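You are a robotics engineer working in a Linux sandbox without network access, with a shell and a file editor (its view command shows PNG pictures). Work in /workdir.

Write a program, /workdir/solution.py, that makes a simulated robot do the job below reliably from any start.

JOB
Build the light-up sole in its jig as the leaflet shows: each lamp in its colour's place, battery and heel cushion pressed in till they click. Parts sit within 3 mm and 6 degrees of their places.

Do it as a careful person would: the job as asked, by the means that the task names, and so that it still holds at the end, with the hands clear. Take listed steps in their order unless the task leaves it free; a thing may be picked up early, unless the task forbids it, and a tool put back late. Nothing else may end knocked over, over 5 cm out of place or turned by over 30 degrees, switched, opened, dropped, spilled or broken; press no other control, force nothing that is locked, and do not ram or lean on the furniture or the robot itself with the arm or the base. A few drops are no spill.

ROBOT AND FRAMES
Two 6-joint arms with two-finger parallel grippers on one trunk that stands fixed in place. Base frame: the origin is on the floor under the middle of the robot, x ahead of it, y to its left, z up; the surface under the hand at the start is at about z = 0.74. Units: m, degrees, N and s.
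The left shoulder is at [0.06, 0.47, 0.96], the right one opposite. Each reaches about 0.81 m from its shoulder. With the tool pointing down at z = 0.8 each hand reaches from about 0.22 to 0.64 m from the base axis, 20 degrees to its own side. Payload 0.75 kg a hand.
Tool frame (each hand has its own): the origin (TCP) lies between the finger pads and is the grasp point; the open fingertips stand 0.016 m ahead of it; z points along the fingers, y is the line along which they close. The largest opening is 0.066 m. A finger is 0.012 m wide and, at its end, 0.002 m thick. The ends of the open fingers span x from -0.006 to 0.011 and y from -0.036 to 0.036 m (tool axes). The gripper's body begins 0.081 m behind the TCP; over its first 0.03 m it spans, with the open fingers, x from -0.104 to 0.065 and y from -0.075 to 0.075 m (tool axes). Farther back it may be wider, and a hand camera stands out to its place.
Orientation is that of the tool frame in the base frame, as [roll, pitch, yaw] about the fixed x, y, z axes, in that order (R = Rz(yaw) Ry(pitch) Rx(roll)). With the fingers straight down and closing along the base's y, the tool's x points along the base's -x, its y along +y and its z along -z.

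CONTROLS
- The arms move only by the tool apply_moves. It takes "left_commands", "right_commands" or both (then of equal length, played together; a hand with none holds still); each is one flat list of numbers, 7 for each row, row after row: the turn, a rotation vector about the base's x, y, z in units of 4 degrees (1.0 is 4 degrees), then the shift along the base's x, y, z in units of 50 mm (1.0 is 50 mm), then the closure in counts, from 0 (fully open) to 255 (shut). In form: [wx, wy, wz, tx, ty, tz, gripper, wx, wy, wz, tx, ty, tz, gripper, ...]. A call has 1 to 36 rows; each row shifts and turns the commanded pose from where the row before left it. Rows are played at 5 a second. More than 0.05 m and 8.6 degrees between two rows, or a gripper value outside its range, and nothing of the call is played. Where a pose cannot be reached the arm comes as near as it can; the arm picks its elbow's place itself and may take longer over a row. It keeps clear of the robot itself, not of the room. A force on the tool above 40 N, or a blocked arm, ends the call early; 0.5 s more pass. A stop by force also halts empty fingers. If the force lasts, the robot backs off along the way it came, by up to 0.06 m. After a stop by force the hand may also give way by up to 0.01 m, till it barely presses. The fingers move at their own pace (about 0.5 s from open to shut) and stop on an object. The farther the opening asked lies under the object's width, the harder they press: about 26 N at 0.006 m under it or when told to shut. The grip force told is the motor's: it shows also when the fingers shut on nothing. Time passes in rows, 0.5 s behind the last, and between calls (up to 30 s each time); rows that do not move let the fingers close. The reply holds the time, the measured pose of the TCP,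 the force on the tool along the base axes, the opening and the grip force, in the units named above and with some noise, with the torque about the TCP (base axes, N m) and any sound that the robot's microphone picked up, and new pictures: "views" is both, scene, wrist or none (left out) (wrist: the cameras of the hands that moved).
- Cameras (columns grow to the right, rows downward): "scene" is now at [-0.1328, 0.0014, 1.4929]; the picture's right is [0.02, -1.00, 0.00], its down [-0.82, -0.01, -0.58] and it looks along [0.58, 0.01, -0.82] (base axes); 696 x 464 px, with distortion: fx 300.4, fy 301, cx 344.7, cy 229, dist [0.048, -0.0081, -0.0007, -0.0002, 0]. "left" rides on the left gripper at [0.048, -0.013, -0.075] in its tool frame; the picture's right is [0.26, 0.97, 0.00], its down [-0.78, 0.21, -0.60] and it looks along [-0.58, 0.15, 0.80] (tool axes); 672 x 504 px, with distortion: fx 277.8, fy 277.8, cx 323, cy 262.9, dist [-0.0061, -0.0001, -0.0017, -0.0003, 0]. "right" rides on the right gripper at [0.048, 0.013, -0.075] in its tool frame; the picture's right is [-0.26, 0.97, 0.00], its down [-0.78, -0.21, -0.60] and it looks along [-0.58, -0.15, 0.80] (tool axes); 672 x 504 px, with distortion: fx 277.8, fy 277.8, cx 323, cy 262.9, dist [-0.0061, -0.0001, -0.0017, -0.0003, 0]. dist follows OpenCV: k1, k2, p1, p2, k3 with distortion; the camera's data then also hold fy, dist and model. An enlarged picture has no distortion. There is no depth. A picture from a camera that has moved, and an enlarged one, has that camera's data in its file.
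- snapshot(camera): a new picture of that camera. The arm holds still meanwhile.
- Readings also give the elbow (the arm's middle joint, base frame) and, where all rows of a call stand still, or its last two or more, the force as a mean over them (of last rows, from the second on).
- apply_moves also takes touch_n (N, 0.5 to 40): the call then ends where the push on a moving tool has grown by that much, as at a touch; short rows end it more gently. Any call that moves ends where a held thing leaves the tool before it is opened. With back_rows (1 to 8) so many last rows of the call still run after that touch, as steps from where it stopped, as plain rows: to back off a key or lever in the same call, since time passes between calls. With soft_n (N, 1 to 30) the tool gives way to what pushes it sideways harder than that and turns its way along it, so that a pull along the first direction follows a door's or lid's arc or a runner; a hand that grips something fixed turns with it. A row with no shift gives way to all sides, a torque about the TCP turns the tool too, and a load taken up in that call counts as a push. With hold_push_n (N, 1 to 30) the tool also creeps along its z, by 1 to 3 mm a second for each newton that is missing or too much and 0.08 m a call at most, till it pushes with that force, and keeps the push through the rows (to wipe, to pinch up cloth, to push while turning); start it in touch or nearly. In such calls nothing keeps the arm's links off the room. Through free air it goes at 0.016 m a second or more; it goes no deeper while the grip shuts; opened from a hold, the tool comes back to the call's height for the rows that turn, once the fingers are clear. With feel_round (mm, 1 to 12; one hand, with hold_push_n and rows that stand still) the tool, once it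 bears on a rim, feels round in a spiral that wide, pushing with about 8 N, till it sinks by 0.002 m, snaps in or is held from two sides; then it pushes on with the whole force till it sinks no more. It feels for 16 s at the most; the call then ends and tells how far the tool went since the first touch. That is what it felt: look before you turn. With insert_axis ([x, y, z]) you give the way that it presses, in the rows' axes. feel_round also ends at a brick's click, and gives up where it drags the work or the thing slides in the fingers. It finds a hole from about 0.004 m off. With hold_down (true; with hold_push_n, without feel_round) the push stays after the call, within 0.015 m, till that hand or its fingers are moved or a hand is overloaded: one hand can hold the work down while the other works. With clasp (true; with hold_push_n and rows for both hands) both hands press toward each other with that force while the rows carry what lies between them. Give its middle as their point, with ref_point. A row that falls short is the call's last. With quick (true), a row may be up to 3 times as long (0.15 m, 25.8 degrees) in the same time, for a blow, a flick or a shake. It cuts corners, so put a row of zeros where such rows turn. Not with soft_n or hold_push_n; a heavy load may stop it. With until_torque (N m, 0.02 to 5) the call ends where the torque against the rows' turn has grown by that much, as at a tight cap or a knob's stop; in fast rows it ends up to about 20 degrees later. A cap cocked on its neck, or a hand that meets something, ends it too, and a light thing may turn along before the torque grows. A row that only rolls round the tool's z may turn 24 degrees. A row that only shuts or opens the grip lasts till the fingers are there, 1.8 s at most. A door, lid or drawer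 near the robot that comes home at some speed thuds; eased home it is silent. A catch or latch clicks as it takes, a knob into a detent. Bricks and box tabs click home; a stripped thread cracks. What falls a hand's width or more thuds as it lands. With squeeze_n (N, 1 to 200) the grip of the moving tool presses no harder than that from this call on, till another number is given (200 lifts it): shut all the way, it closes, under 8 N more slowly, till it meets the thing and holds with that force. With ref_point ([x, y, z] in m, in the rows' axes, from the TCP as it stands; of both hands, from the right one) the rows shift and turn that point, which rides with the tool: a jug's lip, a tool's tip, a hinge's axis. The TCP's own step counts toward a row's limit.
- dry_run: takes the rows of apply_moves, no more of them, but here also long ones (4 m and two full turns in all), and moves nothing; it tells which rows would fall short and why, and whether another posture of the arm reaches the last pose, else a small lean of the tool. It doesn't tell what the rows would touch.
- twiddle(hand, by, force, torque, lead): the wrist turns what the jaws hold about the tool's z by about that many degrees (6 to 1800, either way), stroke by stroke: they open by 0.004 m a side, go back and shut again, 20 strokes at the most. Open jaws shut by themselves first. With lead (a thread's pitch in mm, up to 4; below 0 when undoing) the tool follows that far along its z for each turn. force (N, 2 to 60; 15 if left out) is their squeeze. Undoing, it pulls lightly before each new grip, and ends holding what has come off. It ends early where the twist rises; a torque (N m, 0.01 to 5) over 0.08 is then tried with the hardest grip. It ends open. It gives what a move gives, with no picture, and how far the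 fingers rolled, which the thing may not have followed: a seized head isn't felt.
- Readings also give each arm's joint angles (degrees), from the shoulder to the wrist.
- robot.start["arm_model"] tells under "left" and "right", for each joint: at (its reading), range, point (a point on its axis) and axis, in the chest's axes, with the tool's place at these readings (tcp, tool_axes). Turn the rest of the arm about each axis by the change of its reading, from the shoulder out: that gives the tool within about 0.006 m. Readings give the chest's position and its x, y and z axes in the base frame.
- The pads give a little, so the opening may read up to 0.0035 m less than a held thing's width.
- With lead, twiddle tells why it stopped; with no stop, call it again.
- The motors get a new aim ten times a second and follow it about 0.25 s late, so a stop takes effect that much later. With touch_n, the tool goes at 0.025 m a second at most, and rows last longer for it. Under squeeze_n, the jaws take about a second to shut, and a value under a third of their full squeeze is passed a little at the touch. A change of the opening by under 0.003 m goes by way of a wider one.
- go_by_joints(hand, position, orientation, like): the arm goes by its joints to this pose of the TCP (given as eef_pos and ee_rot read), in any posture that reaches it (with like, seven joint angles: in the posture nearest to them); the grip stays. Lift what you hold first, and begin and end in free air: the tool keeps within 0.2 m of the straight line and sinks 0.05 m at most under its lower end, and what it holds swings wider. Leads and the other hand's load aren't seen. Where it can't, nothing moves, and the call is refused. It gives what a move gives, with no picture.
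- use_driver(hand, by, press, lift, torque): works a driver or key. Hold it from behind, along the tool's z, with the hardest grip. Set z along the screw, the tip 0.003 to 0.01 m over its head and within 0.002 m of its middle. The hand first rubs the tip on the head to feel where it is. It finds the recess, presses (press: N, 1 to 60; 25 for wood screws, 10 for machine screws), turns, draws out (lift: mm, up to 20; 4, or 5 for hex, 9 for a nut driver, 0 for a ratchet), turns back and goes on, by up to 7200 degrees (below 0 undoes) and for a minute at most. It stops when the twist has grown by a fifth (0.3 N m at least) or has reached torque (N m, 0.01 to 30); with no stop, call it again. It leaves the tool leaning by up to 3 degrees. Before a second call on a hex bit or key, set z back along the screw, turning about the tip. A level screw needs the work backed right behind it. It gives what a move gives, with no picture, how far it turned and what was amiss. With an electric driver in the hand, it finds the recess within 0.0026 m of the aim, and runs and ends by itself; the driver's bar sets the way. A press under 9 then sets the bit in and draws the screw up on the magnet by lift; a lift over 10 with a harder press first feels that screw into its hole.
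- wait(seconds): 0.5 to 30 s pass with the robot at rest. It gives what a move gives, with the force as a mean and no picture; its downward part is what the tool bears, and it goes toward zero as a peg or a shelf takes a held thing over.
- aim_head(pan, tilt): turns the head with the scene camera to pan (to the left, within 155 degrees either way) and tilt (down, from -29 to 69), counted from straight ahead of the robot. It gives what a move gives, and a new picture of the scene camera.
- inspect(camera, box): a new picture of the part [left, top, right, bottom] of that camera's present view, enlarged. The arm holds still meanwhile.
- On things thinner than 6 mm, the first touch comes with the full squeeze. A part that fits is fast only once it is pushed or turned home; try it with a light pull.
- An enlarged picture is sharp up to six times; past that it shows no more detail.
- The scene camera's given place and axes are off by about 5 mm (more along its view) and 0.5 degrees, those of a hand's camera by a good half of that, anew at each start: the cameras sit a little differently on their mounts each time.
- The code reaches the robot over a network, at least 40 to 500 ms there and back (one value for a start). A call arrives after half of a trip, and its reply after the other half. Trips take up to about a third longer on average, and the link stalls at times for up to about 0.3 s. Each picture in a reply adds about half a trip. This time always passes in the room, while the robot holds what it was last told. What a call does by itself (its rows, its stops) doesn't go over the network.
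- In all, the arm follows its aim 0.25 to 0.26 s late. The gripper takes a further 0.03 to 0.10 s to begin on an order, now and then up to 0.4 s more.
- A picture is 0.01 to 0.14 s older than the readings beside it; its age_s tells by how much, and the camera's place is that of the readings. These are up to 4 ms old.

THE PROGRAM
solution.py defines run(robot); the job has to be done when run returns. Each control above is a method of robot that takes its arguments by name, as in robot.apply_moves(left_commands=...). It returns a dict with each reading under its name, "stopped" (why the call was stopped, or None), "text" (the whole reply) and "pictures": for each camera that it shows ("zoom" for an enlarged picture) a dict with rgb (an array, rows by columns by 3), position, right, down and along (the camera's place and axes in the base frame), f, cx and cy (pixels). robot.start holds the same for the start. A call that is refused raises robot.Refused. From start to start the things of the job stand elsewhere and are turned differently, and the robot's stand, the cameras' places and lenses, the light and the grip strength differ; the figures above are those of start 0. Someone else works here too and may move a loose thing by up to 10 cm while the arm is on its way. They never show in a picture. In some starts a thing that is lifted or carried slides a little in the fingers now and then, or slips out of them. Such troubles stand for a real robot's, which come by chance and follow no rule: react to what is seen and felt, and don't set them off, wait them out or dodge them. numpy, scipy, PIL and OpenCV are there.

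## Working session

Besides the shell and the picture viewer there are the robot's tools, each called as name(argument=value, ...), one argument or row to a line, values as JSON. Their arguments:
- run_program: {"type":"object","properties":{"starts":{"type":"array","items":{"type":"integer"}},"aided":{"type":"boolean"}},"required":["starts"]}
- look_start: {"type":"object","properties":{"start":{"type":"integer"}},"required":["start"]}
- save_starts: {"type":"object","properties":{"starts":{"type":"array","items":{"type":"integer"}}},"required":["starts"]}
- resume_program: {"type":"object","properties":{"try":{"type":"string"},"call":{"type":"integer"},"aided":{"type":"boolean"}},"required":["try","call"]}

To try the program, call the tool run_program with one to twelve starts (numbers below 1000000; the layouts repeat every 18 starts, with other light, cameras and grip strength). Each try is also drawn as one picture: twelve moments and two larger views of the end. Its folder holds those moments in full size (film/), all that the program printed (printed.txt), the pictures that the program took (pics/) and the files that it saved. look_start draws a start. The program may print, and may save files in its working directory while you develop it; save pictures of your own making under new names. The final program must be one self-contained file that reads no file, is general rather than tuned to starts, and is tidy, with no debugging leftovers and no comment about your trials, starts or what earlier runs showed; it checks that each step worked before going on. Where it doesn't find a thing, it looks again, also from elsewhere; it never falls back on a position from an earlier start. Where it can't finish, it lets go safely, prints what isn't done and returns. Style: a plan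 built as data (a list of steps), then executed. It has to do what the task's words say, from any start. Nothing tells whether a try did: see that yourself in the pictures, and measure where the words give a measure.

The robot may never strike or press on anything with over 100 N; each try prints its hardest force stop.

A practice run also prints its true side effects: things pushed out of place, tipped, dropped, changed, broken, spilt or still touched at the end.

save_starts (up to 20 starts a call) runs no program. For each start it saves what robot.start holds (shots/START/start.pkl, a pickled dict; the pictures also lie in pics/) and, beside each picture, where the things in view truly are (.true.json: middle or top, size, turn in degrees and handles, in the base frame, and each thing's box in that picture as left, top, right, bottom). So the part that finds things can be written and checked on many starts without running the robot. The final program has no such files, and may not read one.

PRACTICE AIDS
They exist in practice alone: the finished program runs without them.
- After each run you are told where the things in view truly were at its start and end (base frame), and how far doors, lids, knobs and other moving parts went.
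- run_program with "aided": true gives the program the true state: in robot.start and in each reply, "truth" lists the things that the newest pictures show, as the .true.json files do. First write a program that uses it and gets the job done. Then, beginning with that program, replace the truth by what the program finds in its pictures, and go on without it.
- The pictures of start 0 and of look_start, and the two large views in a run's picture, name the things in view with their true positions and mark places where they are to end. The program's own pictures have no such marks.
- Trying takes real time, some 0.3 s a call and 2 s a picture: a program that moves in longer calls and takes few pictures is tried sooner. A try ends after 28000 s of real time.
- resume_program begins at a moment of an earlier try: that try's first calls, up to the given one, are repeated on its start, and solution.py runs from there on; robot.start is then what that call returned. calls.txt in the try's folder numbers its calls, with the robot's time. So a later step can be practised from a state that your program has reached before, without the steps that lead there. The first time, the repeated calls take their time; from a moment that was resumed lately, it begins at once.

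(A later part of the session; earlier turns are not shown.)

View /tmp/a.png

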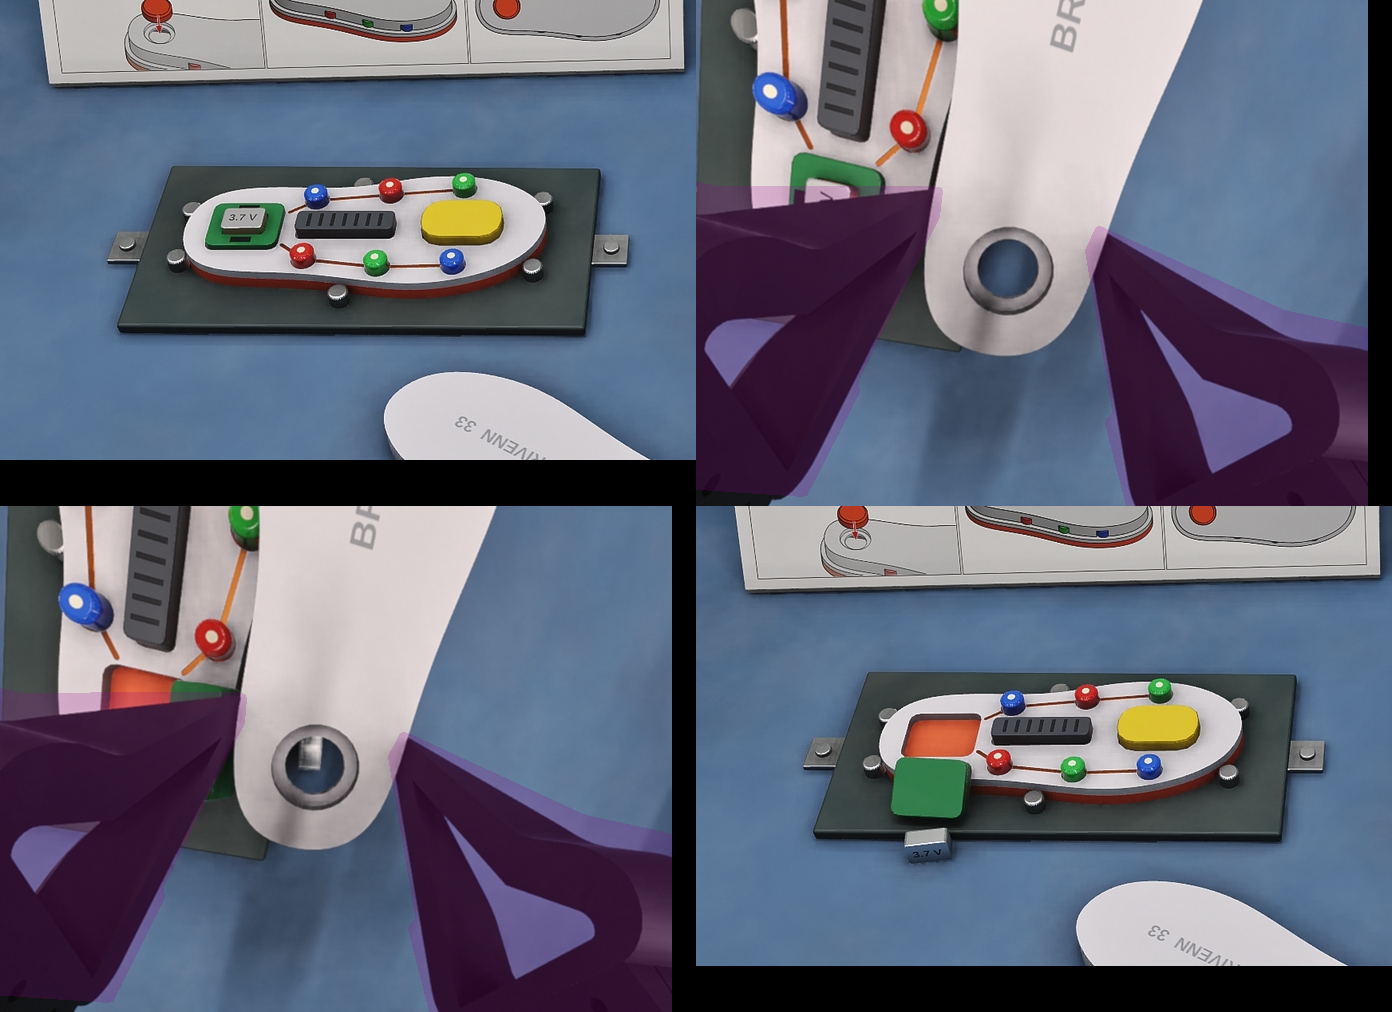

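```bash
cd /workdir; ls; ls dev | head -100; cat /tmp/mc0.txt | tail -20; wc -l src/* dev/src/* 2>/dev/null
```

```text
dev
pics
runs
shots
solution.py
src
start0
ba_sole.py
build.py
cal.pkl
cal_pnp.py
e1.py
e2.py
e3.py
e4.py
e5.py
e6.py
ed.py
explib.py
hook.py
lib.py
mk_mid.py
mk_replay.py
mont.py
sole_m.npy
summ.py
t1.py
t10.py
t11.py
t12.py
t13.py
t14.py
t15.py
t16.py
t17.py
t18.py
t19.py
t2.py
t20.py
t21.py
t22.py
t23.py
t24.py
t25.py
t26.py
t27.py
t28.py
t29.py
t3.py
t30.py
t31.py
t32.py
t33.py
t34.py
t35.py
t36.py
t37.py
t38.py
t39.py
t4.py
t40.py
t41.py
t42.py
t43.py
t44.py
t45.py
t46.py
t47.py
t48.py
t49.py
t5.py
t50.py
t51.py
t52.py
t53.py
t54.py
t55.py
t56.py
t57.py
t58.py
t59.py
t6.py
t60.py
t61.py
t62.py
t63.py
t64.py
t65.py
t66.py
t67.py
t68.py
t69.py
t7.py
t8.py
t9.py
v.py
vis0.py
x1.py
x2.py
x3.py
x4.py
x5.py
x6.py
x7.py
x8.py
y1.py
y2.py
200 [599.  30.] 15 12 [('green lamp', 12.6, 3)] 
201 [543.  80.] 13 4 [] 
202 [551. 109.] 13 2 [] 
203 [545.  54.] 14 7 [] 
204 [554. 180.] 15 4 [('few sightings', 99.0, 99)] 
Traceback (most recent call last):
  File "/workdir/dev/t63.py", line 55, in <module>
    t=time.time(); b=layout(seed); log,fail=simulate(b)
                                            ~~~~~~~~^^^
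  File "/workdir/dev/t63.py", line 42, in simulate
    carry=plan_carry(b,GR[k],step,part,True) or (k is MIDSOLE and plan_slide(b,ARMS,GR[k],part))
                                                                  ^^^^^^^^^^
NameError: name 'plan_slide' is not defined. Did you mean: 'plan_shove'?
  128 src/10_geometry.py
  113 src/20_things.py
  342 src/30_arm.py
  345 src/40_vision.py
  173 src/50_bench.py
  194 src/60_planner.py
  399 src/70_job.py
 1694 total
```

```bash
cd /workdir; cat src/10_geometry.py src/20_things.py src/30_arm.py
```

```text
"""Builds the light-up sole in its jig.

The scene camera finds the jig and the loose parts. Each arm first learns its own joint errors by
looking at the outsole. Every step of PLAN then picks a part, measures it in the fingers against the
outsole, sets it in and checks by camera that it sits. Lengths are in mm, angles in degrees, and a
pose is a 4 x 4 matrix.
"""
import contextlib
import copy
import itertools
import math
from collections import Counter, namedtuple
from dataclasses import dataclass

import cv2
import numpy as np
from numpy.linalg import inv, norm
from scipy.interpolate import CubicSpline
from scipy.ndimage import gaussian_filter1d
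from scipy.optimize import least_squares
from scipy.spatial.transform import Rotation


class Setback(Exception):
    """An attempt went wrong; looking again and trying anew may mend it."""


# ---------------------------------------------------------------------------------------- geometry

def turn(axis, degrees):
    i, j = {'x': (1, 2), 'y': (2, 0), 'z': (0, 1)}[axis]
    pose = np.eye(4)
    pose[i, i] = pose[j, j] = math.cos(math.radians(degrees))
    pose[j, i] = math.sin(math.radians(degrees))
    pose[i, j] = -pose[j, i]
    return pose


def shift(x=0.0, y=0.0, z=0.0):
    pose = np.eye(4)
    pose[:3, 3] = x, y, z
    return pose


def nudge(change):
    """The pose made of a shift (first three numbers) and a rotation vector (last three)."""
    pose = shift(*change[:3])
    pose[:3, :3] = cv2.Rodrigues(np.radians(np.asarray(change[3:], float)))[0]
    return pose


def gap(start, end):
    """The shift and the rotation vector that lead from one pose to another, in the outer axes."""
    twist = Rotation.from_matrix(end[:3, :3] @ start[:3, :3].T).as_rotvec(degrees=True)
    return np.r_[end[:3, 3] - start[:3, 3], twist]


def put(pose, points):
    return np.asarray(points, float) @ pose[:3, :3].T + pose[:3, 3]


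def yaw_of(pose):
    return math.degrees(math.atan2(pose[1, 0], pose[0, 0]))


def lean_of(pose):
    return math.degrees(math.acos(np.clip(pose[2, 2], -1, 1)))


def level(pose, z):
    """The pose set upright at the given height."""
    return shift(pose[0, 3], pose[1, 3], z) @ turn('z', yaw_of(pose))


def wrap(degrees, period=360):
    return (degrees + period / 2) % period - period / 2


def crossing(first, second):
    """The point of the second line that is nearest to the first; each is given by two points."""
    ways = np.column_stack([first[1] - first[0], second[0] - second[1]])
    return second[0] - ways[:, 1] * np.linalg.lstsq(ways, second[0] - first[0], rcond=None)[0][1]


def at_height(outline, z):
    return np.c_[outline, np.full(len(outline), float(z))]


def circle(diameter, corners=32):
    angles = np.linspace(0, 2 * np.pi, corners, endpoint=False)
    return diameter / 2 * np.c_[np.cos(angles), np.sin(angles)]


def oblong(length, width, radius):
    """A rectangle whose corners are rounded off in three facets, anticlockwise."""
    angles = np.radians([90 * corner + 30 * facet for corner in range(4) for facet in range(4)])
    sides = np.repeat([(1, 1), (-1, 1), (-1, -1), (1, -1)], 4, axis=0)
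    return sides * (length / 2 - radius, width / 2 - radius) + radius * np.c_[np.cos(angles), np.sin(angles)]


def smooth(knots, count=128):
    curve = CubicSpline(np.arange(len(knots) + 1), knots + knots[:1], bc_type='periodic')
    return curve(np.linspace(0, len(knots), count, endpoint=False))


def inset(outline, by):
    ahead = np.roll(outline, -1, axis=0) - np.roll(outline, 1, axis=0)
    return outline + by * ahead[:, ::-1] * (-1, 1) / norm(ahead, axis=1, keepdims=True)


def block(xs, ys, zs):
    return np.array(list(itertools.product(xs, ys, zs)), float)


def trace(corners, spacing, closed=True):
    """Evenly spaced points along a line of corners, and the line's direction at each."""
    corners = np.vstack([corners, corners[:1]]) if closed else np.asarray(corners, float)
    legs = np.diff(corners, axis=0)
    lengths = np.maximum(norm(legs, axis=1), 1e-9)
    ends = np.cumsum(lengths)
    way = np.arange(spacing / 2, ends[-1], spacing)
    leg = np.searchsorted(ends, way)
    directions = legs[leg] / lengths[leg, None]
    return corners[leg + 1] - directions * (ends[leg] - way)[:, None], directions


def join(edges):
    return tuple(np.vstack(column) for column in zip(*edges))


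# ------------------------------------------------------------------------- the things, and the plan

TABLE_Z = 740.0
SOLE_Z = 762.0  # the outsole's top face, which also carries the sole's axes: x to the toe, z up

OUTSOLE = smooth([
    (106.5, 0), (106.8, 8.8), (103.8, 17.9), (96.5, 26.9), (83.9, 35.2), (65.1, 41.4), (40.6, 43.0),
    (15.9, 39.5), (-3.7, 35.3), (-20.3, 33.6), (-38.4, 33.7), (-60.1, 34.0), (-82.3, 31.6), (-96.7, 25.0),
    (-103.3, 16.6), (-106.3, 8.2), (-107.0, 0), (-106.1, -8.2), (-102.9, -16.5), (-96.1, -24.8),
    (-81.7, -31.4), (-60.3, -34.1), (-39.7, -35.0), (-21.8, -36.7), (-3.7, -39.4), (17.3, -42.3),
    (40.5, -42.8), (61.6, -39.2), (78.5, -33.0), (90.9, -25.4), (99.1, -17.1), (104.0, -8.6)])
HEEL_HOLE = (-71.06, 0.42)
HEEL_RECESS = circle(30.8) + HEEL_HOLE  # in the midsole's top
JIG_PINS = [(-110, -18.5), (-110, 20), (-9.5, -44.5), (-9.5, 42), (101.5, -24), (102, 31)]
ROUND = 10  # a round part is planned for in turns of this size

# Where the jaws may take a part: the place, the way the fingers lean, the width, how far down the
# fingers reach, and how much less fit this grip is for setting the part in.
Grip = namedtuple('Grip', 'x y heading width depth risk', defaults=[0])


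class Kind:
    """A sort of part: an upright prism with a bevelled top edge, its origin in the middle of its foot.

    repeat is a turn after which it looks the same.
    """

    def __init__(self, name, tint, outline, height, bevel, repeat, grips):
        self.name, self.tint, self.outline, self.height = name, tint, outline, height
        self.repeat, self.grips = repeat, grips
        self.top = at_height(inset(outline, bevel), height)
        self.corners = np.vstack([at_height(outline, 0), at_height(outline, height - bevel), self.top])
        self.radius = norm(outline, axis=1).max()

    def alike(self, pose):
        return [pose @ turn('z', yaw) for yaw in range(0, 360, self.repeat)]

    def above(self, height):
        """The corners of what shows of the part when it is sunk in up to this height."""
        return np.maximum(self.corners, (-math.inf, -math.inf, height))


def box_kind(name, tint, length, width, height, radius, bevel, depth, more_grips=()):
    grips = [Grip(0, 0, heading, across, reach, risk) for heading, across in ((0, width), (90, length))
             for reach, risk in ((depth, across > 52), (min(depth - 1, 5.5), 4))]
    for skew in (-18, 0, 18):  # makeshifts, by the near end, for fetching it from afar
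        grips += [Grip(radius + 4 - length / 2, 0, skew, width + abs(skew) / 7, 5.5, math.inf),
                  Grip(0, min(radius + 4 - width / 2, 0), 90 + skew, length + abs(skew) / 7, 5.5, math.inf)]
    return Kind(name, tint, oblong(length, width, radius), height, bevel, 180, [*grips, *more_grips])


def round_kind(name, tint, diameter, height, bevel, depths):
    grips = [Grip(0, 0, 0, diameter, depth, 3 * rank) for rank, depth in enumerate(depths)]
    return Kind(name, tint, circle(diameter), height, bevel, ROUND, grips)


MODULE = box_kind('flasher module', 'green', 42, 34, 10, radius=5, bevel=0.6, depth=5.5)
STIFFENER = box_kind('stiffener', 'grey', 58, 15, 14, radius=3, bevel=0.6, depth=8, more_grips=[
    Grip(-18, 0, 0, 15, 8, 3)])
PAD = box_kind('forefoot pad', 'yellow', 48, 30, 14, radius=12, bevel=1, depth=8, more_grips=[
    Grip(0, 0, 75, 48, 8, 1), Grip(0, 0, 105, 48, 8, 1), Grip(0, 0, 45, 44.4, 8, 6), Grip(0, 0, 135, 44.4, 8, 6)])
BATTERY = box_kind('battery', 'grey', 24, 16, 11, radius=2, bevel=0.6, depth=6)
CUSHION = round_kind('heel cushion', 'red', 30.2, 10, bevel=2, depths=(6, 5))
LAMPS = RED, GREEN, BLUE = [round_kind(f'{tint} lamp', tint, 14, 15, bevel=2.5, depths=(9.5, 7, 5.5))
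                            for tint in ('red', 'green', 'blue')]
MIDSOLE = Kind('midsole', 'grey', inset(OUTSOLE, 4.9), 17, 0, 360, [
    Grip(x, 0, heading + skew, 58.5, 12, risk) for heading in (0, 180)
    for x, skew, risk in ((-48, 0, 0), (-58, 0, 0.2), (-68, 0, 1), (-70, -9, 3), (-70, 9, 3))])

Part = namedtuple('Part', 'kind pose')


@dataclass(frozen=True, eq=False)
class Step:
    kind: Kind
    seat: tuple  # where the part's foot belongs, in the sole's axes
    rim: float = 0  # the height at which it begins to go in
    mouth: np.ndarray = None  # the outline of its pocket in the outsole
    base: Kind = None  # the part that it clicks into

    @property
    def depth(self):
        return self.rim - self.seat[2]

    @property
    def carrier(self):
        """The step that sets in this one's base."""
        return next(step for step in PLAN if step.kind is self.base)

    @property
    def catches(self):
        """How many parts have clicked in once this step is done."""
        return sum(step.base is not None for step in PLAN[:PLAN.index(self) + 1])


LAMP_MOUTH = circle(14.5)
PLAN = [
    Step(MODULE, (*HEEL_HOLE, -6), mouth=oblong(42.7, 34.7, 5.4)),
    Step(STIFFENER, (-11.16, -0.55, -6), mouth=oblong(58.7, 15.8, 3.4)),
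    Step(PAD, (57.78, 1.46, -6), mouth=oblong(48.8, 30.8, 12.4)),
    Step(BATTERY, (*HEEL_HOLE, -1.8), rim=4, base=MODULE),
    Step(BLUE, (-32.13, 22.61, -6), mouth=LAMP_MOUTH),
    Step(RED, (11.83, 27.38, -6), mouth=LAMP_MOUTH),
    Step(GREEN, (55.81, 31.67, -6), mouth=LAMP_MOUTH),
    Step(RED, (-32.16, -24.61, -6), mouth=LAMP_MOUTH),
    Step(GREEN, (11.81, -30.68, -6), mouth=LAMP_MOUTH),
    Step(BLUE, (55.78, -29.41, -6), mouth=LAMP_MOUTH),
    Step(MIDSOLE, (-0.5, 0, 0), rim=9),
    Step(CUSHION, (-71.56, 0.42, 12.5), rim=17, base=MIDSOLE),
]
KINDS = list(dict.fromkeys(step.kind for step in PLAN))


# ---------------------------------------------------------------------------------------- the arms

UPPER_ARM, FOREARM, HAND, ELBOW_SET = 305.95, 299.86, 199.76, 11.236
JOINT_LOW = np.array([-173, -98, 16, -171, 10, -174])
JOINT_HIGH = np.array([173, 69.5, 168, 171, 122, 174])
FULL_OPENING = 66.0
TIP = np.array([3.5, 0, 16])  # the middle of the fingertips, in the tool's axes
TIP_HALF = 4.8
CARRY_Z = 792.0
STIFFNESS = np.radians([170, 120, 220, 16, 70, 15]) * 1000  # N mm a degree
# How far the joints come to rest from their aims: after turning down, after turning up, in a slow descent.
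LAG = np.array([[0.19, 2.7, 0.65, 0.1, 0.2, 0.1], [-0.08, 0.4, 0.15, -0.1, -0.05, -0.1]])
REST = np.array([0.05, 0.5, 0.38, 0, 0.07, 0])
ERROR_SPREAD = np.repeat([4, 8, 3, 0.3], [6, 3, 3, 3])


def reserve(joints):
    """How far the joints stay from the ends of their ranges."""
    return np.minimum(joints - JOINT_LOW, JOINT_HIGH - joints).min()


def tool_pointing(heading, tilt):
    """The tool with level jaws, its fingers leaning towards the heading and its camera on top."""
    return turn('z', heading) @ turn('y', -tilt) @ turn('x', 180)


def finger_section(opening, side, back):
    """The corners of a finger at some way back from its tip."""
    xs = TIP[0] - TIP_HALF - 0.36 * back, TIP[0] + TIP_HALF + 0.28 * back
    ys = side * (opening / 2 + 0.1 * back), side * (opening / 2 + 2.2 + 0.44 * back)
    return block(xs, ys, [TIP[2] - back])


def finger_edges(opening):
    """The outline of the fingertips, as the hand's camera sees it."""
    lines = np.array([[(11.8, 11, -2), (8.6, 3.7, 14.5)], [(7.3, 0, 16), (-0.2, 0, 16)], [(-1.8, 0.15, 14.5), (-8.4, 2, -4)]])
    return join(trace(((line + (0, opening / 2, 0)) * (1, side, 1))[::side], 1.0, closed=False)
                for side in (-1, 1) for line in lines)


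def finger_bodies(opening):
    """Convex bodies that hold all that the hand's camera sees of the fingers."""
    bodies = []
    for side in (-1, 1):
        bodies.append(np.vstack([finger_section(opening, side, back) for back in (0, 55)]))
        bodies.append(block((-26, 24), side * (opening / 2 + np.array([6, 60])), (-36, -56)))
    return bodies


GRIPPER_BODY = np.vstack([
    block(np.linspace(-28, 28, 5), np.linspace(-75, 75, 16), [-78]),
    block((40, 64), (-25, 0, 25), (-70, -100)),
    block((-50, -65, -80, -95), (-25, 0, 25), [-90]),
    block([-106], (-25, 0, 25), (-108, -140))])


def gripper_points(opening):
    backs = (0, 2, 4, 7, 10, 14, 18, 24, 32, 42, 54, 68)
    rings = [finger_section(opening, side, back) for side in (-1, 1) for back in backs]
    return np.vstack(rings + [(ring[:2] + ring[2:]) / 2 for ring in rings] + [GRIPPER_BODY])


class Link:
    """The robot, with its newest readings."""

    def __init__(self, robot):
        self.robot, self.readings = robot, robot.start
        self.catches = 0  # how many have been heard to take, and not to let go again

    def call(self, control, **arguments):
        try:
            reply = getattr(self.robot, control)(**arguments)
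        except self.robot.Refused as refusal:
            raise Setback(f'{control} was refused: {refusal}') from refusal
        if 'left_eef_pos' in reply:
            self.readings = reply
        heard = str(reply.get('heard'))
        self.catches += heard.count('snap') + heard.count('click') - heard.count('pop')
        return reply


class Arm:
    """One arm: its kinematics, corrected by what its camera has seen, and moves that allow for friction."""

    def __init__(self, link, side):
        self.link, self.side = link, side
        self.sign = -1 if side == 'left' else 1
        self.shoulder = np.array([60, -470 * self.sign, 960.0])
        self.errors = np.zeros(15)  # of the six joints, of the shoulder's place, of the camera's mount
        self.sightings = []  # (joint readings, the camera's true pose)
        start = link.readings
        self.mount = inv(self.read_pose()) @ camera_pose(start['pictures'][side])
        view, edges = View(start['pictures'][side], self.mount), finger_edges(self.opening)
        fit = fit_edges(view, 1 - np.clip(view.rgb[..., 2] / 160, 0, 1), lambda pose: edges, np.eye(4),
                        (3, 3, 3, 0.1, 0.1, 0.1), 8)
        self.tip_seen = put(inv(self.mount) @ fit.pose, TIP) if fit.share > 0.75 else None
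        self.read = None, None  # the newest readings, and the joint angles worked out from them
        self.aim = self.joints.copy()
        self.closure = 0.0
        self.parked = False

    # ---- readings

    def reading(self, name):
        return np.array(self.link.readings[f'{self.side}_{name}'], float)

    @property
    def opening(self):
        return 1000 * float(self.reading('opening'))

    def read_pose(self):
        pose = shift(*1000 * self.reading('eef_pos'))
        pose[:3, :3] = Rotation.from_euler('xyz', self.reading('ee_rot'), degrees=True).as_matrix()
        return pose

    @property
    def joints(self):
        """The joint angles, made finer with the help of the tool's pose."""
        if self.read[0] is not self.link.readings:
            joints = np.delete(self.reading('joint angles'), 2)
            weights = np.repeat([1 / 0.1, 1 / 0.04], 3)
            system = np.vstack([self.jacobian(joints) * weights[:, None], np.eye(6) / 0.03])
            misfit = np.r_[gap(self.chain(joints), self.read_pose()) * weights, np.zeros(6)]
            self.read = self.link.readings, joints + np.linalg.lstsq(system, misfit, rcond=None)[0]
        return self.read[1]

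    # ---- kinematics

    def chain(self, joints):
        waist, shoulder, elbow, roll, pitch, spin = joints
        return (shift(*self.shoulder) @ turn('z', self.sign * waist) @ turn('y', shoulder + ELBOW_SET)
                @ shift(z=UPPER_ARM) @ turn('y', elbow - ELBOW_SET) @ shift(z=FOREARM)
                @ turn('z', self.sign * roll) @ turn('y', pitch) @ shift(z=HAND) @ turn('z', self.sign * spin))

    def jacobian(self, joints):
        here = self.chain(joints)
        return np.array([gap(here, self.chain(joints + step)) for step in np.eye(6) / 100]).T * 100

    def tool(self, joints=None, errors=None):
        """Where the tool truly is at these joint readings."""
        errors = self.errors if errors is None else errors
        return shift(*errors[6:9]) @ self.chain((self.joints if joints is None else joints) + errors[:6])

    def camera(self, joints=None, errors=None):
        errors = self.errors if errors is None else errors
        return self.tool(joints, errors) @ self.mount @ nudge(errors[9:])

    def solve(self, pose):
        """The joint readings at which the tool truly has this pose, whatever the joints' ranges."""
        x, y, z = pose[:3, 3] - HAND * pose[:3, 2] - self.shoulder - self.errors[6:9]
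        reach = min(max(math.hypot(x, y, z), 50), UPPER_ARM + FOREARM - 0.01)
        bend = math.degrees(math.acos((reach ** 2 - UPPER_ARM ** 2 - FOREARM ** 2) / (2 * UPPER_ARM * FOREARM)))
        rise = math.acos((reach ** 2 + UPPER_ARM ** 2 - FOREARM ** 2) / (2 * UPPER_ARM * reach))
        upper, waist = math.degrees(math.atan2(math.hypot(x, y), z) - rise), math.degrees(math.atan2(y, x))
        wrist = (turn('z', waist) @ turn('y', upper + bend)).T @ pose
        roll, spin = np.degrees([math.atan2(wrist[1, 2], wrist[0, 2]), math.atan2(wrist[2, 1], -wrist[2, 0])])
        return wrap(np.array([self.sign * waist, upper - ELBOW_SET, bend + ELBOW_SET,
                              self.sign * roll, lean_of(wrist), self.sign * spin]) - self.errors[:6])

    def nearest(self, pose, near):
        """The joint readings, within half a turn of those given, that lean the least from a pose."""
        joints = near + wrap(self.solve(pose) - near)
        if reserve(joints) >= 0:
            return joints
        return least_squares(lambda trial: gap(self.tool(trial), pose) * np.repeat([5, 1], 3),
                             np.clip(joints, JOINT_LOW, JOINT_HIGH), bounds=(JOINT_LOW, JOINT_HIGH), max_nfev=15).x

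    def above(self, pose, height):
        return self.nearest(shift(z=height) @ pose, self.solve(pose))

    def calibrate(self):
        """Fits the arm's errors to all sightings of the outsole."""
        def misfit(errors):
            rows = [gap(self.camera(joints, errors), seen) / np.repeat([0.4, 0.15], 3)
                    for joints, seen in self.sightings]
            if self.tip_seen is not None:
                rows.append((put(self.mount @ nudge(errors[9:]), self.tip_seen) - TIP) / 0.2)
            return np.concatenate(rows + [errors / ERROR_SPREAD])

        self.errors = least_squares(misfit, self.errors, loss='soft_l1', f_scale=2).x
        note('errors', len(self.sightings), self.errors, np.abs(misfit(self.errors)[:6 * len(self.sightings)]).max())

    # ---- moves

    def send(self, aims):
        """Plays joint aims as rows, split up where they lie too far apart."""
        rows, start, self.parked = [], self.aim, False
        for aim in aims:
            change = gap(self.chain(start), self.chain(aim))
            pieces = int(max(norm(change[:3]) / 46, norm(change[3:]) / 8)) + 1
            rows += [start + (aim - start) * (k + 1) / pieces for k in range(pieces)]
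            start = aim
        for first in range(0, len(rows), 36):
            batch, commands = [self.aim] + rows[first:first + 36], []
            for before, aim in zip(batch, batch[1:]):
                change = gap(self.chain(before), self.chain(aim))
                commands += [*change[3:] / 4, *change[:3] / 50, self.closure]
            reply = self.link.call('apply_moves', **{f'{self.side}_commands': list(map(float, commands))})
            self.aim = batch[-1]
            if reply['stopped']:
                self.aim = self.joints.copy()
                raise Setback(f'the {self.side} arm was {reply["stopped"]}')

    def follow(self, path):
        """Takes the joints along a path, leading each by its lag, and leaves them free of strain."""
        here, lag, aims = self.joints, LAG.mean(axis=0), []
        ways = np.zeros(6, int)
        for joints in path:
            moving = np.abs(joints - here) > 0.004
            ways = np.where(moving, np.sign(joints - here), ways).astype(int)
            lag = np.where(ways == 0, lag, LAG[(ways > 0).astype(int), range(6)])
            aims.append(joints - lag)
            here = joints
        self.send(aims + [aims[-1]] * 2 + [here - LAG.mean(axis=0)])

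    def glide(self, pose, pace=20.0):
        """Moves the tool in a straight line, by at most pace a row."""
        start, goal = self.tool(), self.nearest(pose, self.joints)
        change = gap(start, self.tool(goal))
        rows = int(max(norm(change[:3]) / pace, norm(change[3:]) / 6)) + 1
        path = []
        for share in np.arange(1, rows) / rows:
            between = self.joints + share * (goal - self.joints)
            astray = start[:3, 3] + share * change[:3] - self.tool(between)[:3, 3]
            between[:3] += np.linalg.solve(self.jacobian(between + self.errors[:6])[:3, :3], astray)
            path.append(between)
        self.follow(path + [goal])

    def steer(self, poses, pushes=0.0):
        """A slow descent through these poses, the fingertips pressing down with so many newtons."""
        aims, waist = [], self.joints[0]
        for pose, push in zip(poses, np.broadcast_to(pushes, len(poses))):
            joints = self.nearest(pose, self.joints)
            if norm(gap(self.tool(joints), pose)) > 4.5:
                raise Setback(f'the {self.side} arm cannot reach that far')
            tip = put(self.tool(joints), TIP)
            levers = np.array([tip[2] - put(self.tool(joints + step), TIP)[2] for step in np.degrees(np.eye(6)) / 1e4]) * 1e4
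            aims.append(joints - REST + push * levers / STIFFNESS)
            aims[-1][0] += np.clip(3 * (joints[0] - waist), -0.12, 0.12)
        self.send(aims)

    def swing(self, start, goal, points):
        """A path by the joints, raised wherever one of the tool's points would dip too low."""
        steps = int((np.abs(goal - start) / (3.5, 3.5, 3.5, 6, 6, 7.5)).max()) + 1
        floor = min(CARRY_Z, *(put(self.tool(joints), points)[:, 2].min() for joints in (start, goal)))
        path = []
        for share in np.arange(1, steps) / steps:
            joints = start + share * (goal - start)
            for _ in range(3):
                lowest = min(put(self.tool(joints), points), key=lambda point: point[2])
                joints[1] -= math.degrees(max(floor - lowest[2], 0) / norm((lowest - self.shoulder)[:2]))
            path.append(joints)
        return path + [goal]

    def travel(self, goal, terrain, load=np.zeros((0, 3))):
        """Goes to these joint angles over the things on the table; load is what the jaws hold."""
        points = np.vstack([gripper_points(self.opening), load])
        drawn_in = [np.array([joints[0], 5, 100, 0, 65, joints[5]]) for joints in (self.joints, goal)]
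        for stops in ([self.joints, goal], [self.joints, *drawn_in, goal]):
            path = [joints for leg in zip(stops, stops[1:]) for joints in self.swing(*leg, points)]
            if all(terrain.clearance(put(self.tool(joints), points), 'roomy') > 0 for joints in path[1:-2]):
                break
        self.follow(path)

    def set_jaws(self, opening):
        self.closure = float(np.clip(255 * (1 - opening / FULL_OPENING), 0, 255))
        self.send([self.aim] * 3)

    def park(self, terrain):
        """Goes out of the way, and there tells the robot its aim outright: that drifts from row to row."""
        self.travel(np.array([-25, -30, 120, 0, 85, np.clip(self.joints[5], -120, 120)]), terrain)
        aim = self.joints - LAG.mean(axis=0)
        pose = self.chain(aim)
        self.link.call('go_by_joints', hand=self.side, position=list(pose[:3, 3] / 1000),
                       orientation=list(Rotation.from_matrix(pose[:3, :3]).as_euler('xyz', degrees=True)),
                       like=list(np.insert(aim, 2, 0)))
        self.aim, self.parked = aim, True

    # ---- the hand's camera

    def look(self, at=None):
        """A picture from the hand, enlarged on the given points if there are any."""
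        picture = self.link.robot.start['pictures'][self.side]
        if at is None:
            picture = self.link.call('snapshot', camera=self.side)['pictures'][self.side]
        else:
            box = View(picture, self.camera()).box_round(at)
            picture = self.link.call('inspect', camera=self.side, box=box)['pictures']['zoom']
        return View(picture, self.camera()).without(put(self.tool(), body) for body in finger_bodies(self.opening))


class Descent:
    """Lowers something that rides with the tool towards a pose, and learns from each step how to aim."""

    MOST_TRIM = np.array([10, 10, 4, 0, 0, 4])

    def __init__(self, arm, rider, goal):
        self.arm, self.rider, self.goal = arm, rider, goal
        self.trim = np.zeros(6)
        lever = goal[:3, 3] - arm.shoulder
        self.arc = -lever[:2] * lever[2] / (lever[:2] @ lever[:2])  # how the shoulder's give carries it sideways

    def miss(self):
        return gap(self.goal, self.arm.tool() @ self.rider)

    def tool_at(self, offset):
        pose = turn('z', self.trim[5]) @ self.goal
        pose[:3, 3] = self.goal[:3, 3] + self.trim[:3] + offset
        return pose @ inv(self.rider)

    def rise(self, height, pace=20.0):
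        self.arm.glide(self.tool_at((0, 0, height)), pace)

    def sink(self, height, pace=2.0):
        """Goes down through free air to this height over the goal."""
        start = self.miss()[2]
        heights = np.linspace(start, height, int(abs(start - height) / pace) + 2)[1:]
        self.arm.steer([self.tool_at((0, 0, z)) for z in heights])
        miss = self.miss()
        astray = np.r_[miss[:2] - self.arc * (miss[2] - height), (miss[2] - height) / 2, 0, 0, miss[5]]
        self.trim = np.clip(self.trim - 0.5 * astray, -self.MOST_TRIM, self.MOST_TRIM)
        note('    sink', height, miss, self.arm.joints - self.arm.aim)
        return miss

    def bear(self, offsets, pushes):
        """Goes through these offsets from the goal while pressing down lightly."""
        self.arm.steer([self.tool_at(offset) for offset in offsets], pushes)
        note('    bear', np.max(pushes), self.miss(), self.arm.reading('force'))
        return self.miss()

    def centre(self, goal):
        """Slides what is in its opening, and has play there, to right under this goal."""
        self.goal = goal
        for _ in range(6):
            miss = self.miss()
            if norm(miss[:2]) < 0.4:
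                break
            self.trim[[0, 1, 5]] -= 0.7 * miss[[0, 1, 5]]
            self.bear([(0, 0, -1)] * 2, 1.5)
        note('CENTRED', _, self.miss())
```

```bash
cd /workdir; cat src/60_planner.py
```

```text
# ------------------------------------------------------------------------------- choosing the grasp

TILTS = (0, 10, 18, 25, 32, 38, 43, 46, -25, -38, -44, -50)  # below zero, the camera is under the hand
HOVER = 48.0  # how far above its grasp the hand looks at a part
FRICTION_RADIUS = 68.0  # how far from the midsole's middle the table rubs on it
SIGHTINGS = 6  # from how many postures each arm looks at the outsole

# hold: the tool's pose in the part's axes. opening: that of the jaws as they go round the part.
Grasp = namedtuple('Grasp', 'cost risk arm hold grip opening')
Stance = namedtuple('Stance', 'cost pose joints')  # pose: the part's
Carry = namedtuple('Carry', 'cost grasp start end to_seat')
Touch = namedtuple('Touch', 'cost arm tool point')
Shove = namedtuple('Shove', 'cost touch way')


def tip_down(heading, tilt):
    """The tool with the lower corner of its fingertips at the origin's height, and close beside it."""
    corner = np.array([math.copysign(TIP_HALF, -tilt), 0, 0])
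    tool = tool_pointing(heading + 180 * (tilt < 0), tilt) @ shift(*-TIP - corner * min(abs(tilt) / 25, 0.8))
    return shift(z=-put(tool, TIP + corner)[2]) @ tool


def grasps_of(kind, grips, arms):
    grasps = []
    for arm, grip, tilt, play in itertools.product(arms, grips, TILTS, (13, 7)):
        if play > 7 or grip.width + play < FULL_OPENING - 2:
            cost = ((abs(tilt) - 25) / 22) ** 2 + (tilt > 43) + 2 * (tilt < 0) + 2 * (play == 7) + 0.3 * min(grip.risk, 20)
            hold = shift(grip.x, grip.y, kind.height - grip.depth) @ tip_down(grip.heading, tilt)
            grasps.append(Grasp(cost, grip.risk if tilt >= 0 else math.inf, arm, hold, grip,
                                min(grip.width + play, FULL_OPENING)))
    return sorted(grasps, key=lambda grasp: grasp.cost)


def stances(arm, hold, poses, terrain, opening):
    """Those poses of a part at which this hold is within reach and clear of other things, best first."""
    points, found = gripper_points(opening), []
    for pose in poses:
        tool = pose @ hold
        joints = arm.solve(tool)
        if reserve(joints) < -1:
            continue
        placed = put(tool, points)
        clearance = terrain.clearance(placed)
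        if clearance < -0.5 or placed[:, 2].min() < TABLE_Z + 1:
            continue
        strain = np.array([(joints[1] - 62) / 6, (abs(joints[3]) - 60) / 50, (30 - joints[4]) / 15,
                           (abs(joints[5]) - 158) / 12, 1.2 - reserve(joints), 2 * (0.5 - clearance)])
        crowding = np.clip(1 - terrain.clearance(placed, 'roomy') / 4, 0, 2)
        found.append(Stance((np.maximum(strain, 0) ** 2).sum() + crowding, pose, joints))
    return sorted(found, key=lambda stance: stance.cost)


def cheapest(options):
    return min(filter(None, options), key=lambda option: option.cost, default=None)


def pair_up(grasp, starts, ends, to_seat):
    cost = grasp.cost + (grasp.risk if to_seat else 0)
    return cheapest(Carry(cost + start.cost + end.cost + abs(start.joints[5] - end.joints[5]) / 250,
                          grasp, start.pose, end.pose, to_seat) for start in starts for end in ends)


def best_few(options, weight=0):
    """Of pairs of a grasp and its stances, the cheapest few for each arm."""
    options = sorted((option for option in options if option[1]),
                     key=lambda option: option[0].cost + option[1][0].cost + (option[0].risk if weight else 0))
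    return [option for side in ('left', 'right') for option in [o for o in options if o[0].arm.side == side][:5]]


def is_free(kind, pose, terrain, room):
    """Whether a part can lie on the table here, with so much room round it."""
    rim = at_height(inset(kind.outline, -room), 0)
    ground = put(pose, np.vstack([rim * (scale, scale, 1) for scale in (0.2, 0.5, 0.75, 1)]))
    return terrain.clearance(ground) > 0 and ground[:, 0].min() > 230


def free_spots(kind, terrain):
    """Places near the robot where a part may be put down."""
    yaws = range(0, kind.repeat, 30 if kind is MIDSOLE else 45)
    spots = (shift(x, y, TABLE_Z) @ turn('z', yaw)
             for x, y, yaw in itertools.product(range(300, 526, 45), range(-390, 411, 50), yaws))
    return [spot for spot in spots if is_free(kind, spot, terrain, 20)]


def set_depth(step, room):
    """How far the jaws can take a part into its opening, with so much of it standing out under them."""
    return step.depth if step.kind is MIDSOLE else min(step.depth, room)


def can_take(grasps, part, terrain):
    """Whether a hand can take a part with ease."""
    return any(grasp.cost + stance.cost < 5 for grasp in grasps if grasp.cost < 3
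               for stance in stances(grasp.arm, grasp.hold, part.kind.alike(part.pose), terrain, grasp.opening))


def plan_carry(bench, grasps, step, part, direct):
    """How to take a part straight to its seat, or else to a free spot from which a hand can; or None."""
    kind, terrain = part.kind, bench.terrain(without=part)

    def at(grasp, poses):
        return stances(grasp.arm, grasp.hold, poses, terrain, grasp.opening)

    def at_seat(grasp):
        for short in (0, 1, 2.5):
            depth = set_depth(step, kind.height - grasp.grip.depth - 1) - short
            seats = kind.alike(bench.seat(step) @ shift(z=step.depth - depth))[:1 if kind is BATTERY else None]
            found = depth > 2.9 and stances(grasp.arm, grasp.hold, seats, terrain, grasp.grip.width + 5)
            if found:
                return [stance._replace(cost=stance.cost + 1.2 * short) for stance in found]
        return []

    best, takers, setters = None, [], []
    for grasp in grasps:
        if best and best.cost < min(grasp.cost, 4):
            break
        takers.append((grasp, at(grasp, kind.alike(part.pose))))
        setters.append((grasp, at_seat(grasp) if grasp.risk < math.inf else []))
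        if direct:
            best = cheapest([best, pair_up(grasp, takers[-1][1], setters[-1][1], True)])
    if best and best.cost < 4:
        return best
    takers, setters = best_few(takers), best_few(setters, 1)
    for spot in free_spots(kind, terrain):
        poses = kind.alike(spot)[::3 if kind.repeat == ROUND else 1]
        first = cheapest(pair_up(grasp, starts, at(grasp, poses), False) for grasp, starts in takers)
        if first and not (best and best.cost < first.cost):
            second = cheapest(pair_up(grasp, at(grasp, poses), ends, True) for grasp, ends in setters)
            cost = first.cost + (second.cost if second else 20 + spot[0, 3] / 50)
            best = cheapest([best, first._replace(cost=cost + 2 + norm(spot[:2, 3] - part.pose[:2, 3]) / 600)])
    return best


def plan_touch(arms, point, terrain):
    """The arm, and the pose of its tool, that best set the shut fingertips on a point; or None."""
    poses, offers = [shift(*point) @ turn('z', yaw) for yaw in range(0, 360, ROUND)], []
    for arm, tilt in itertools.product(arms, TILTS[:8]):
        for stance in stances(arm, shift(z=3) @ tip_down(0, tilt), poses, terrain, 0)[:1]:
            offers.append(Touch(stance.cost + (tilt / 30) ** 2, arm, stance.pose @ tip_down(0, tilt), point))
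    return cheapest(offers)


def shoved(pose, spot, inwards, step, terrain):
    """Where the midsole gets to as a spot on its side is pushed along, short of slipping or bumping."""
    for _ in range(13):
        at = put(pose, spot)
        lever = at - pose[:3, 3]
        twist = math.degrees(np.cross(lever, step)[2] / (FRICTION_RADIUS ** 2 + lever @ lever))
        onwards = shift(*at + step) @ turn('z', twist) @ shift(*-at) @ pose
        if onwards[:3, :3] @ inwards @ step < 0.75 * norm(step) or not is_free(MIDSOLE, onwards, terrain, 4):
            break
        pose = onwards
    return pose


def plan_shove(bench, arms, grasps, part):
    """How to push the midsole, by its side or its heel hole, towards where the jaws can get round it; or None."""
    terrain, offers = bench.terrain(without=part), []
    walls = join([outline_edges(MIDSOLE.outline, 0, spacing=25), outline_edges(HEEL_RECESS, 0, hole=True, spacing=12)])
    for (spot, along), skew in itertools.product(zip(*walls), (-30, 0, 30)):
        inwards = np.cross((0, 0, 1), along)
        heading = put(turn('z', yaw_of(part.pose) + skew), inwards)
        start, end = put(part.pose, spot), shoved(part.pose, spot, inwards, 10 * heading, terrain)
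        way = put(end, spot) - start + 10 * heading
        touch = norm(way) > 30 and plan_touch(arms, start - 16 * heading + (0, 0, 11.5), terrain)
        if touch and all(stances(touch.arm, touch.tool, [shift(*share * way)], terrain, 0) for share in (0.3, 0.6, 1)):
            afar = min(norm(end[:3, 3] - arm.shoulder) for arm in arms)
            cost = touch.cost + afar / 2 - 50 * can_take(grasps, Part(MIDSOLE, end), terrain)
            offers.append(Shove(cost, touch, way))
    return cheapest(offers)


def plan_sightings(arm, bench, distances=(190, 230, 280, 340)):
    """Postures from which the hand sees the outsole, chosen to tell the most about the arm's errors."""
    terrain, points, offers = bench.terrain(), gripper_points(FULL_OPENING), []
    towards = math.degrees(math.atan2(*(bench.sole[:2, 3] - arm.shoulder[:2])[::-1]))
    for heading, tilt in itertools.product((-110, -80, -55, -25, 25, 55, 80, 110), (5, 20, 35, 50, 60)):
        for distance in distances:
            tool = tool_pointing(towards + heading, tilt)
            tool = shift(*bench.sole[:3, 3] - put(tool @ arm.mount, distance * np.array([0, -0.39, 0.92]))) @ tool
            joints, placed = arm.solve(tool), put(tool, points)
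            if (reserve(joints) > 2 and joints[4] > 20 and placed[:, 2].min() > 825
                    and all(terrain.clearance(placed + (side, 0, 0), 'roomy') > 35 for side in (-30, 0, 30))):
                slopes = [gap(arm.camera(joints), arm.camera(joints, arm.errors + step)) for step in np.eye(15) / 10]
                offers.append((joints, 10 * np.array(slopes) / np.repeat([0.4, 0.15], 3) * 200 / distance))
                break
    knowledge, chosen = np.diag(1 / ERROR_SPREAD ** 2), []
    while offers and len(chosen) < SIGHTINGS:
        gains = [np.linalg.slogdet(knowledge + slopes @ slopes.T)[1] for _, slopes in offers]
        joints, slopes = offers.pop(int(np.argmax(gains)))
        knowledge = knowledge + slopes @ slopes.T
        chosen.append(joints)
    return sorted(chosen, key=lambda joints: joints[5])
```

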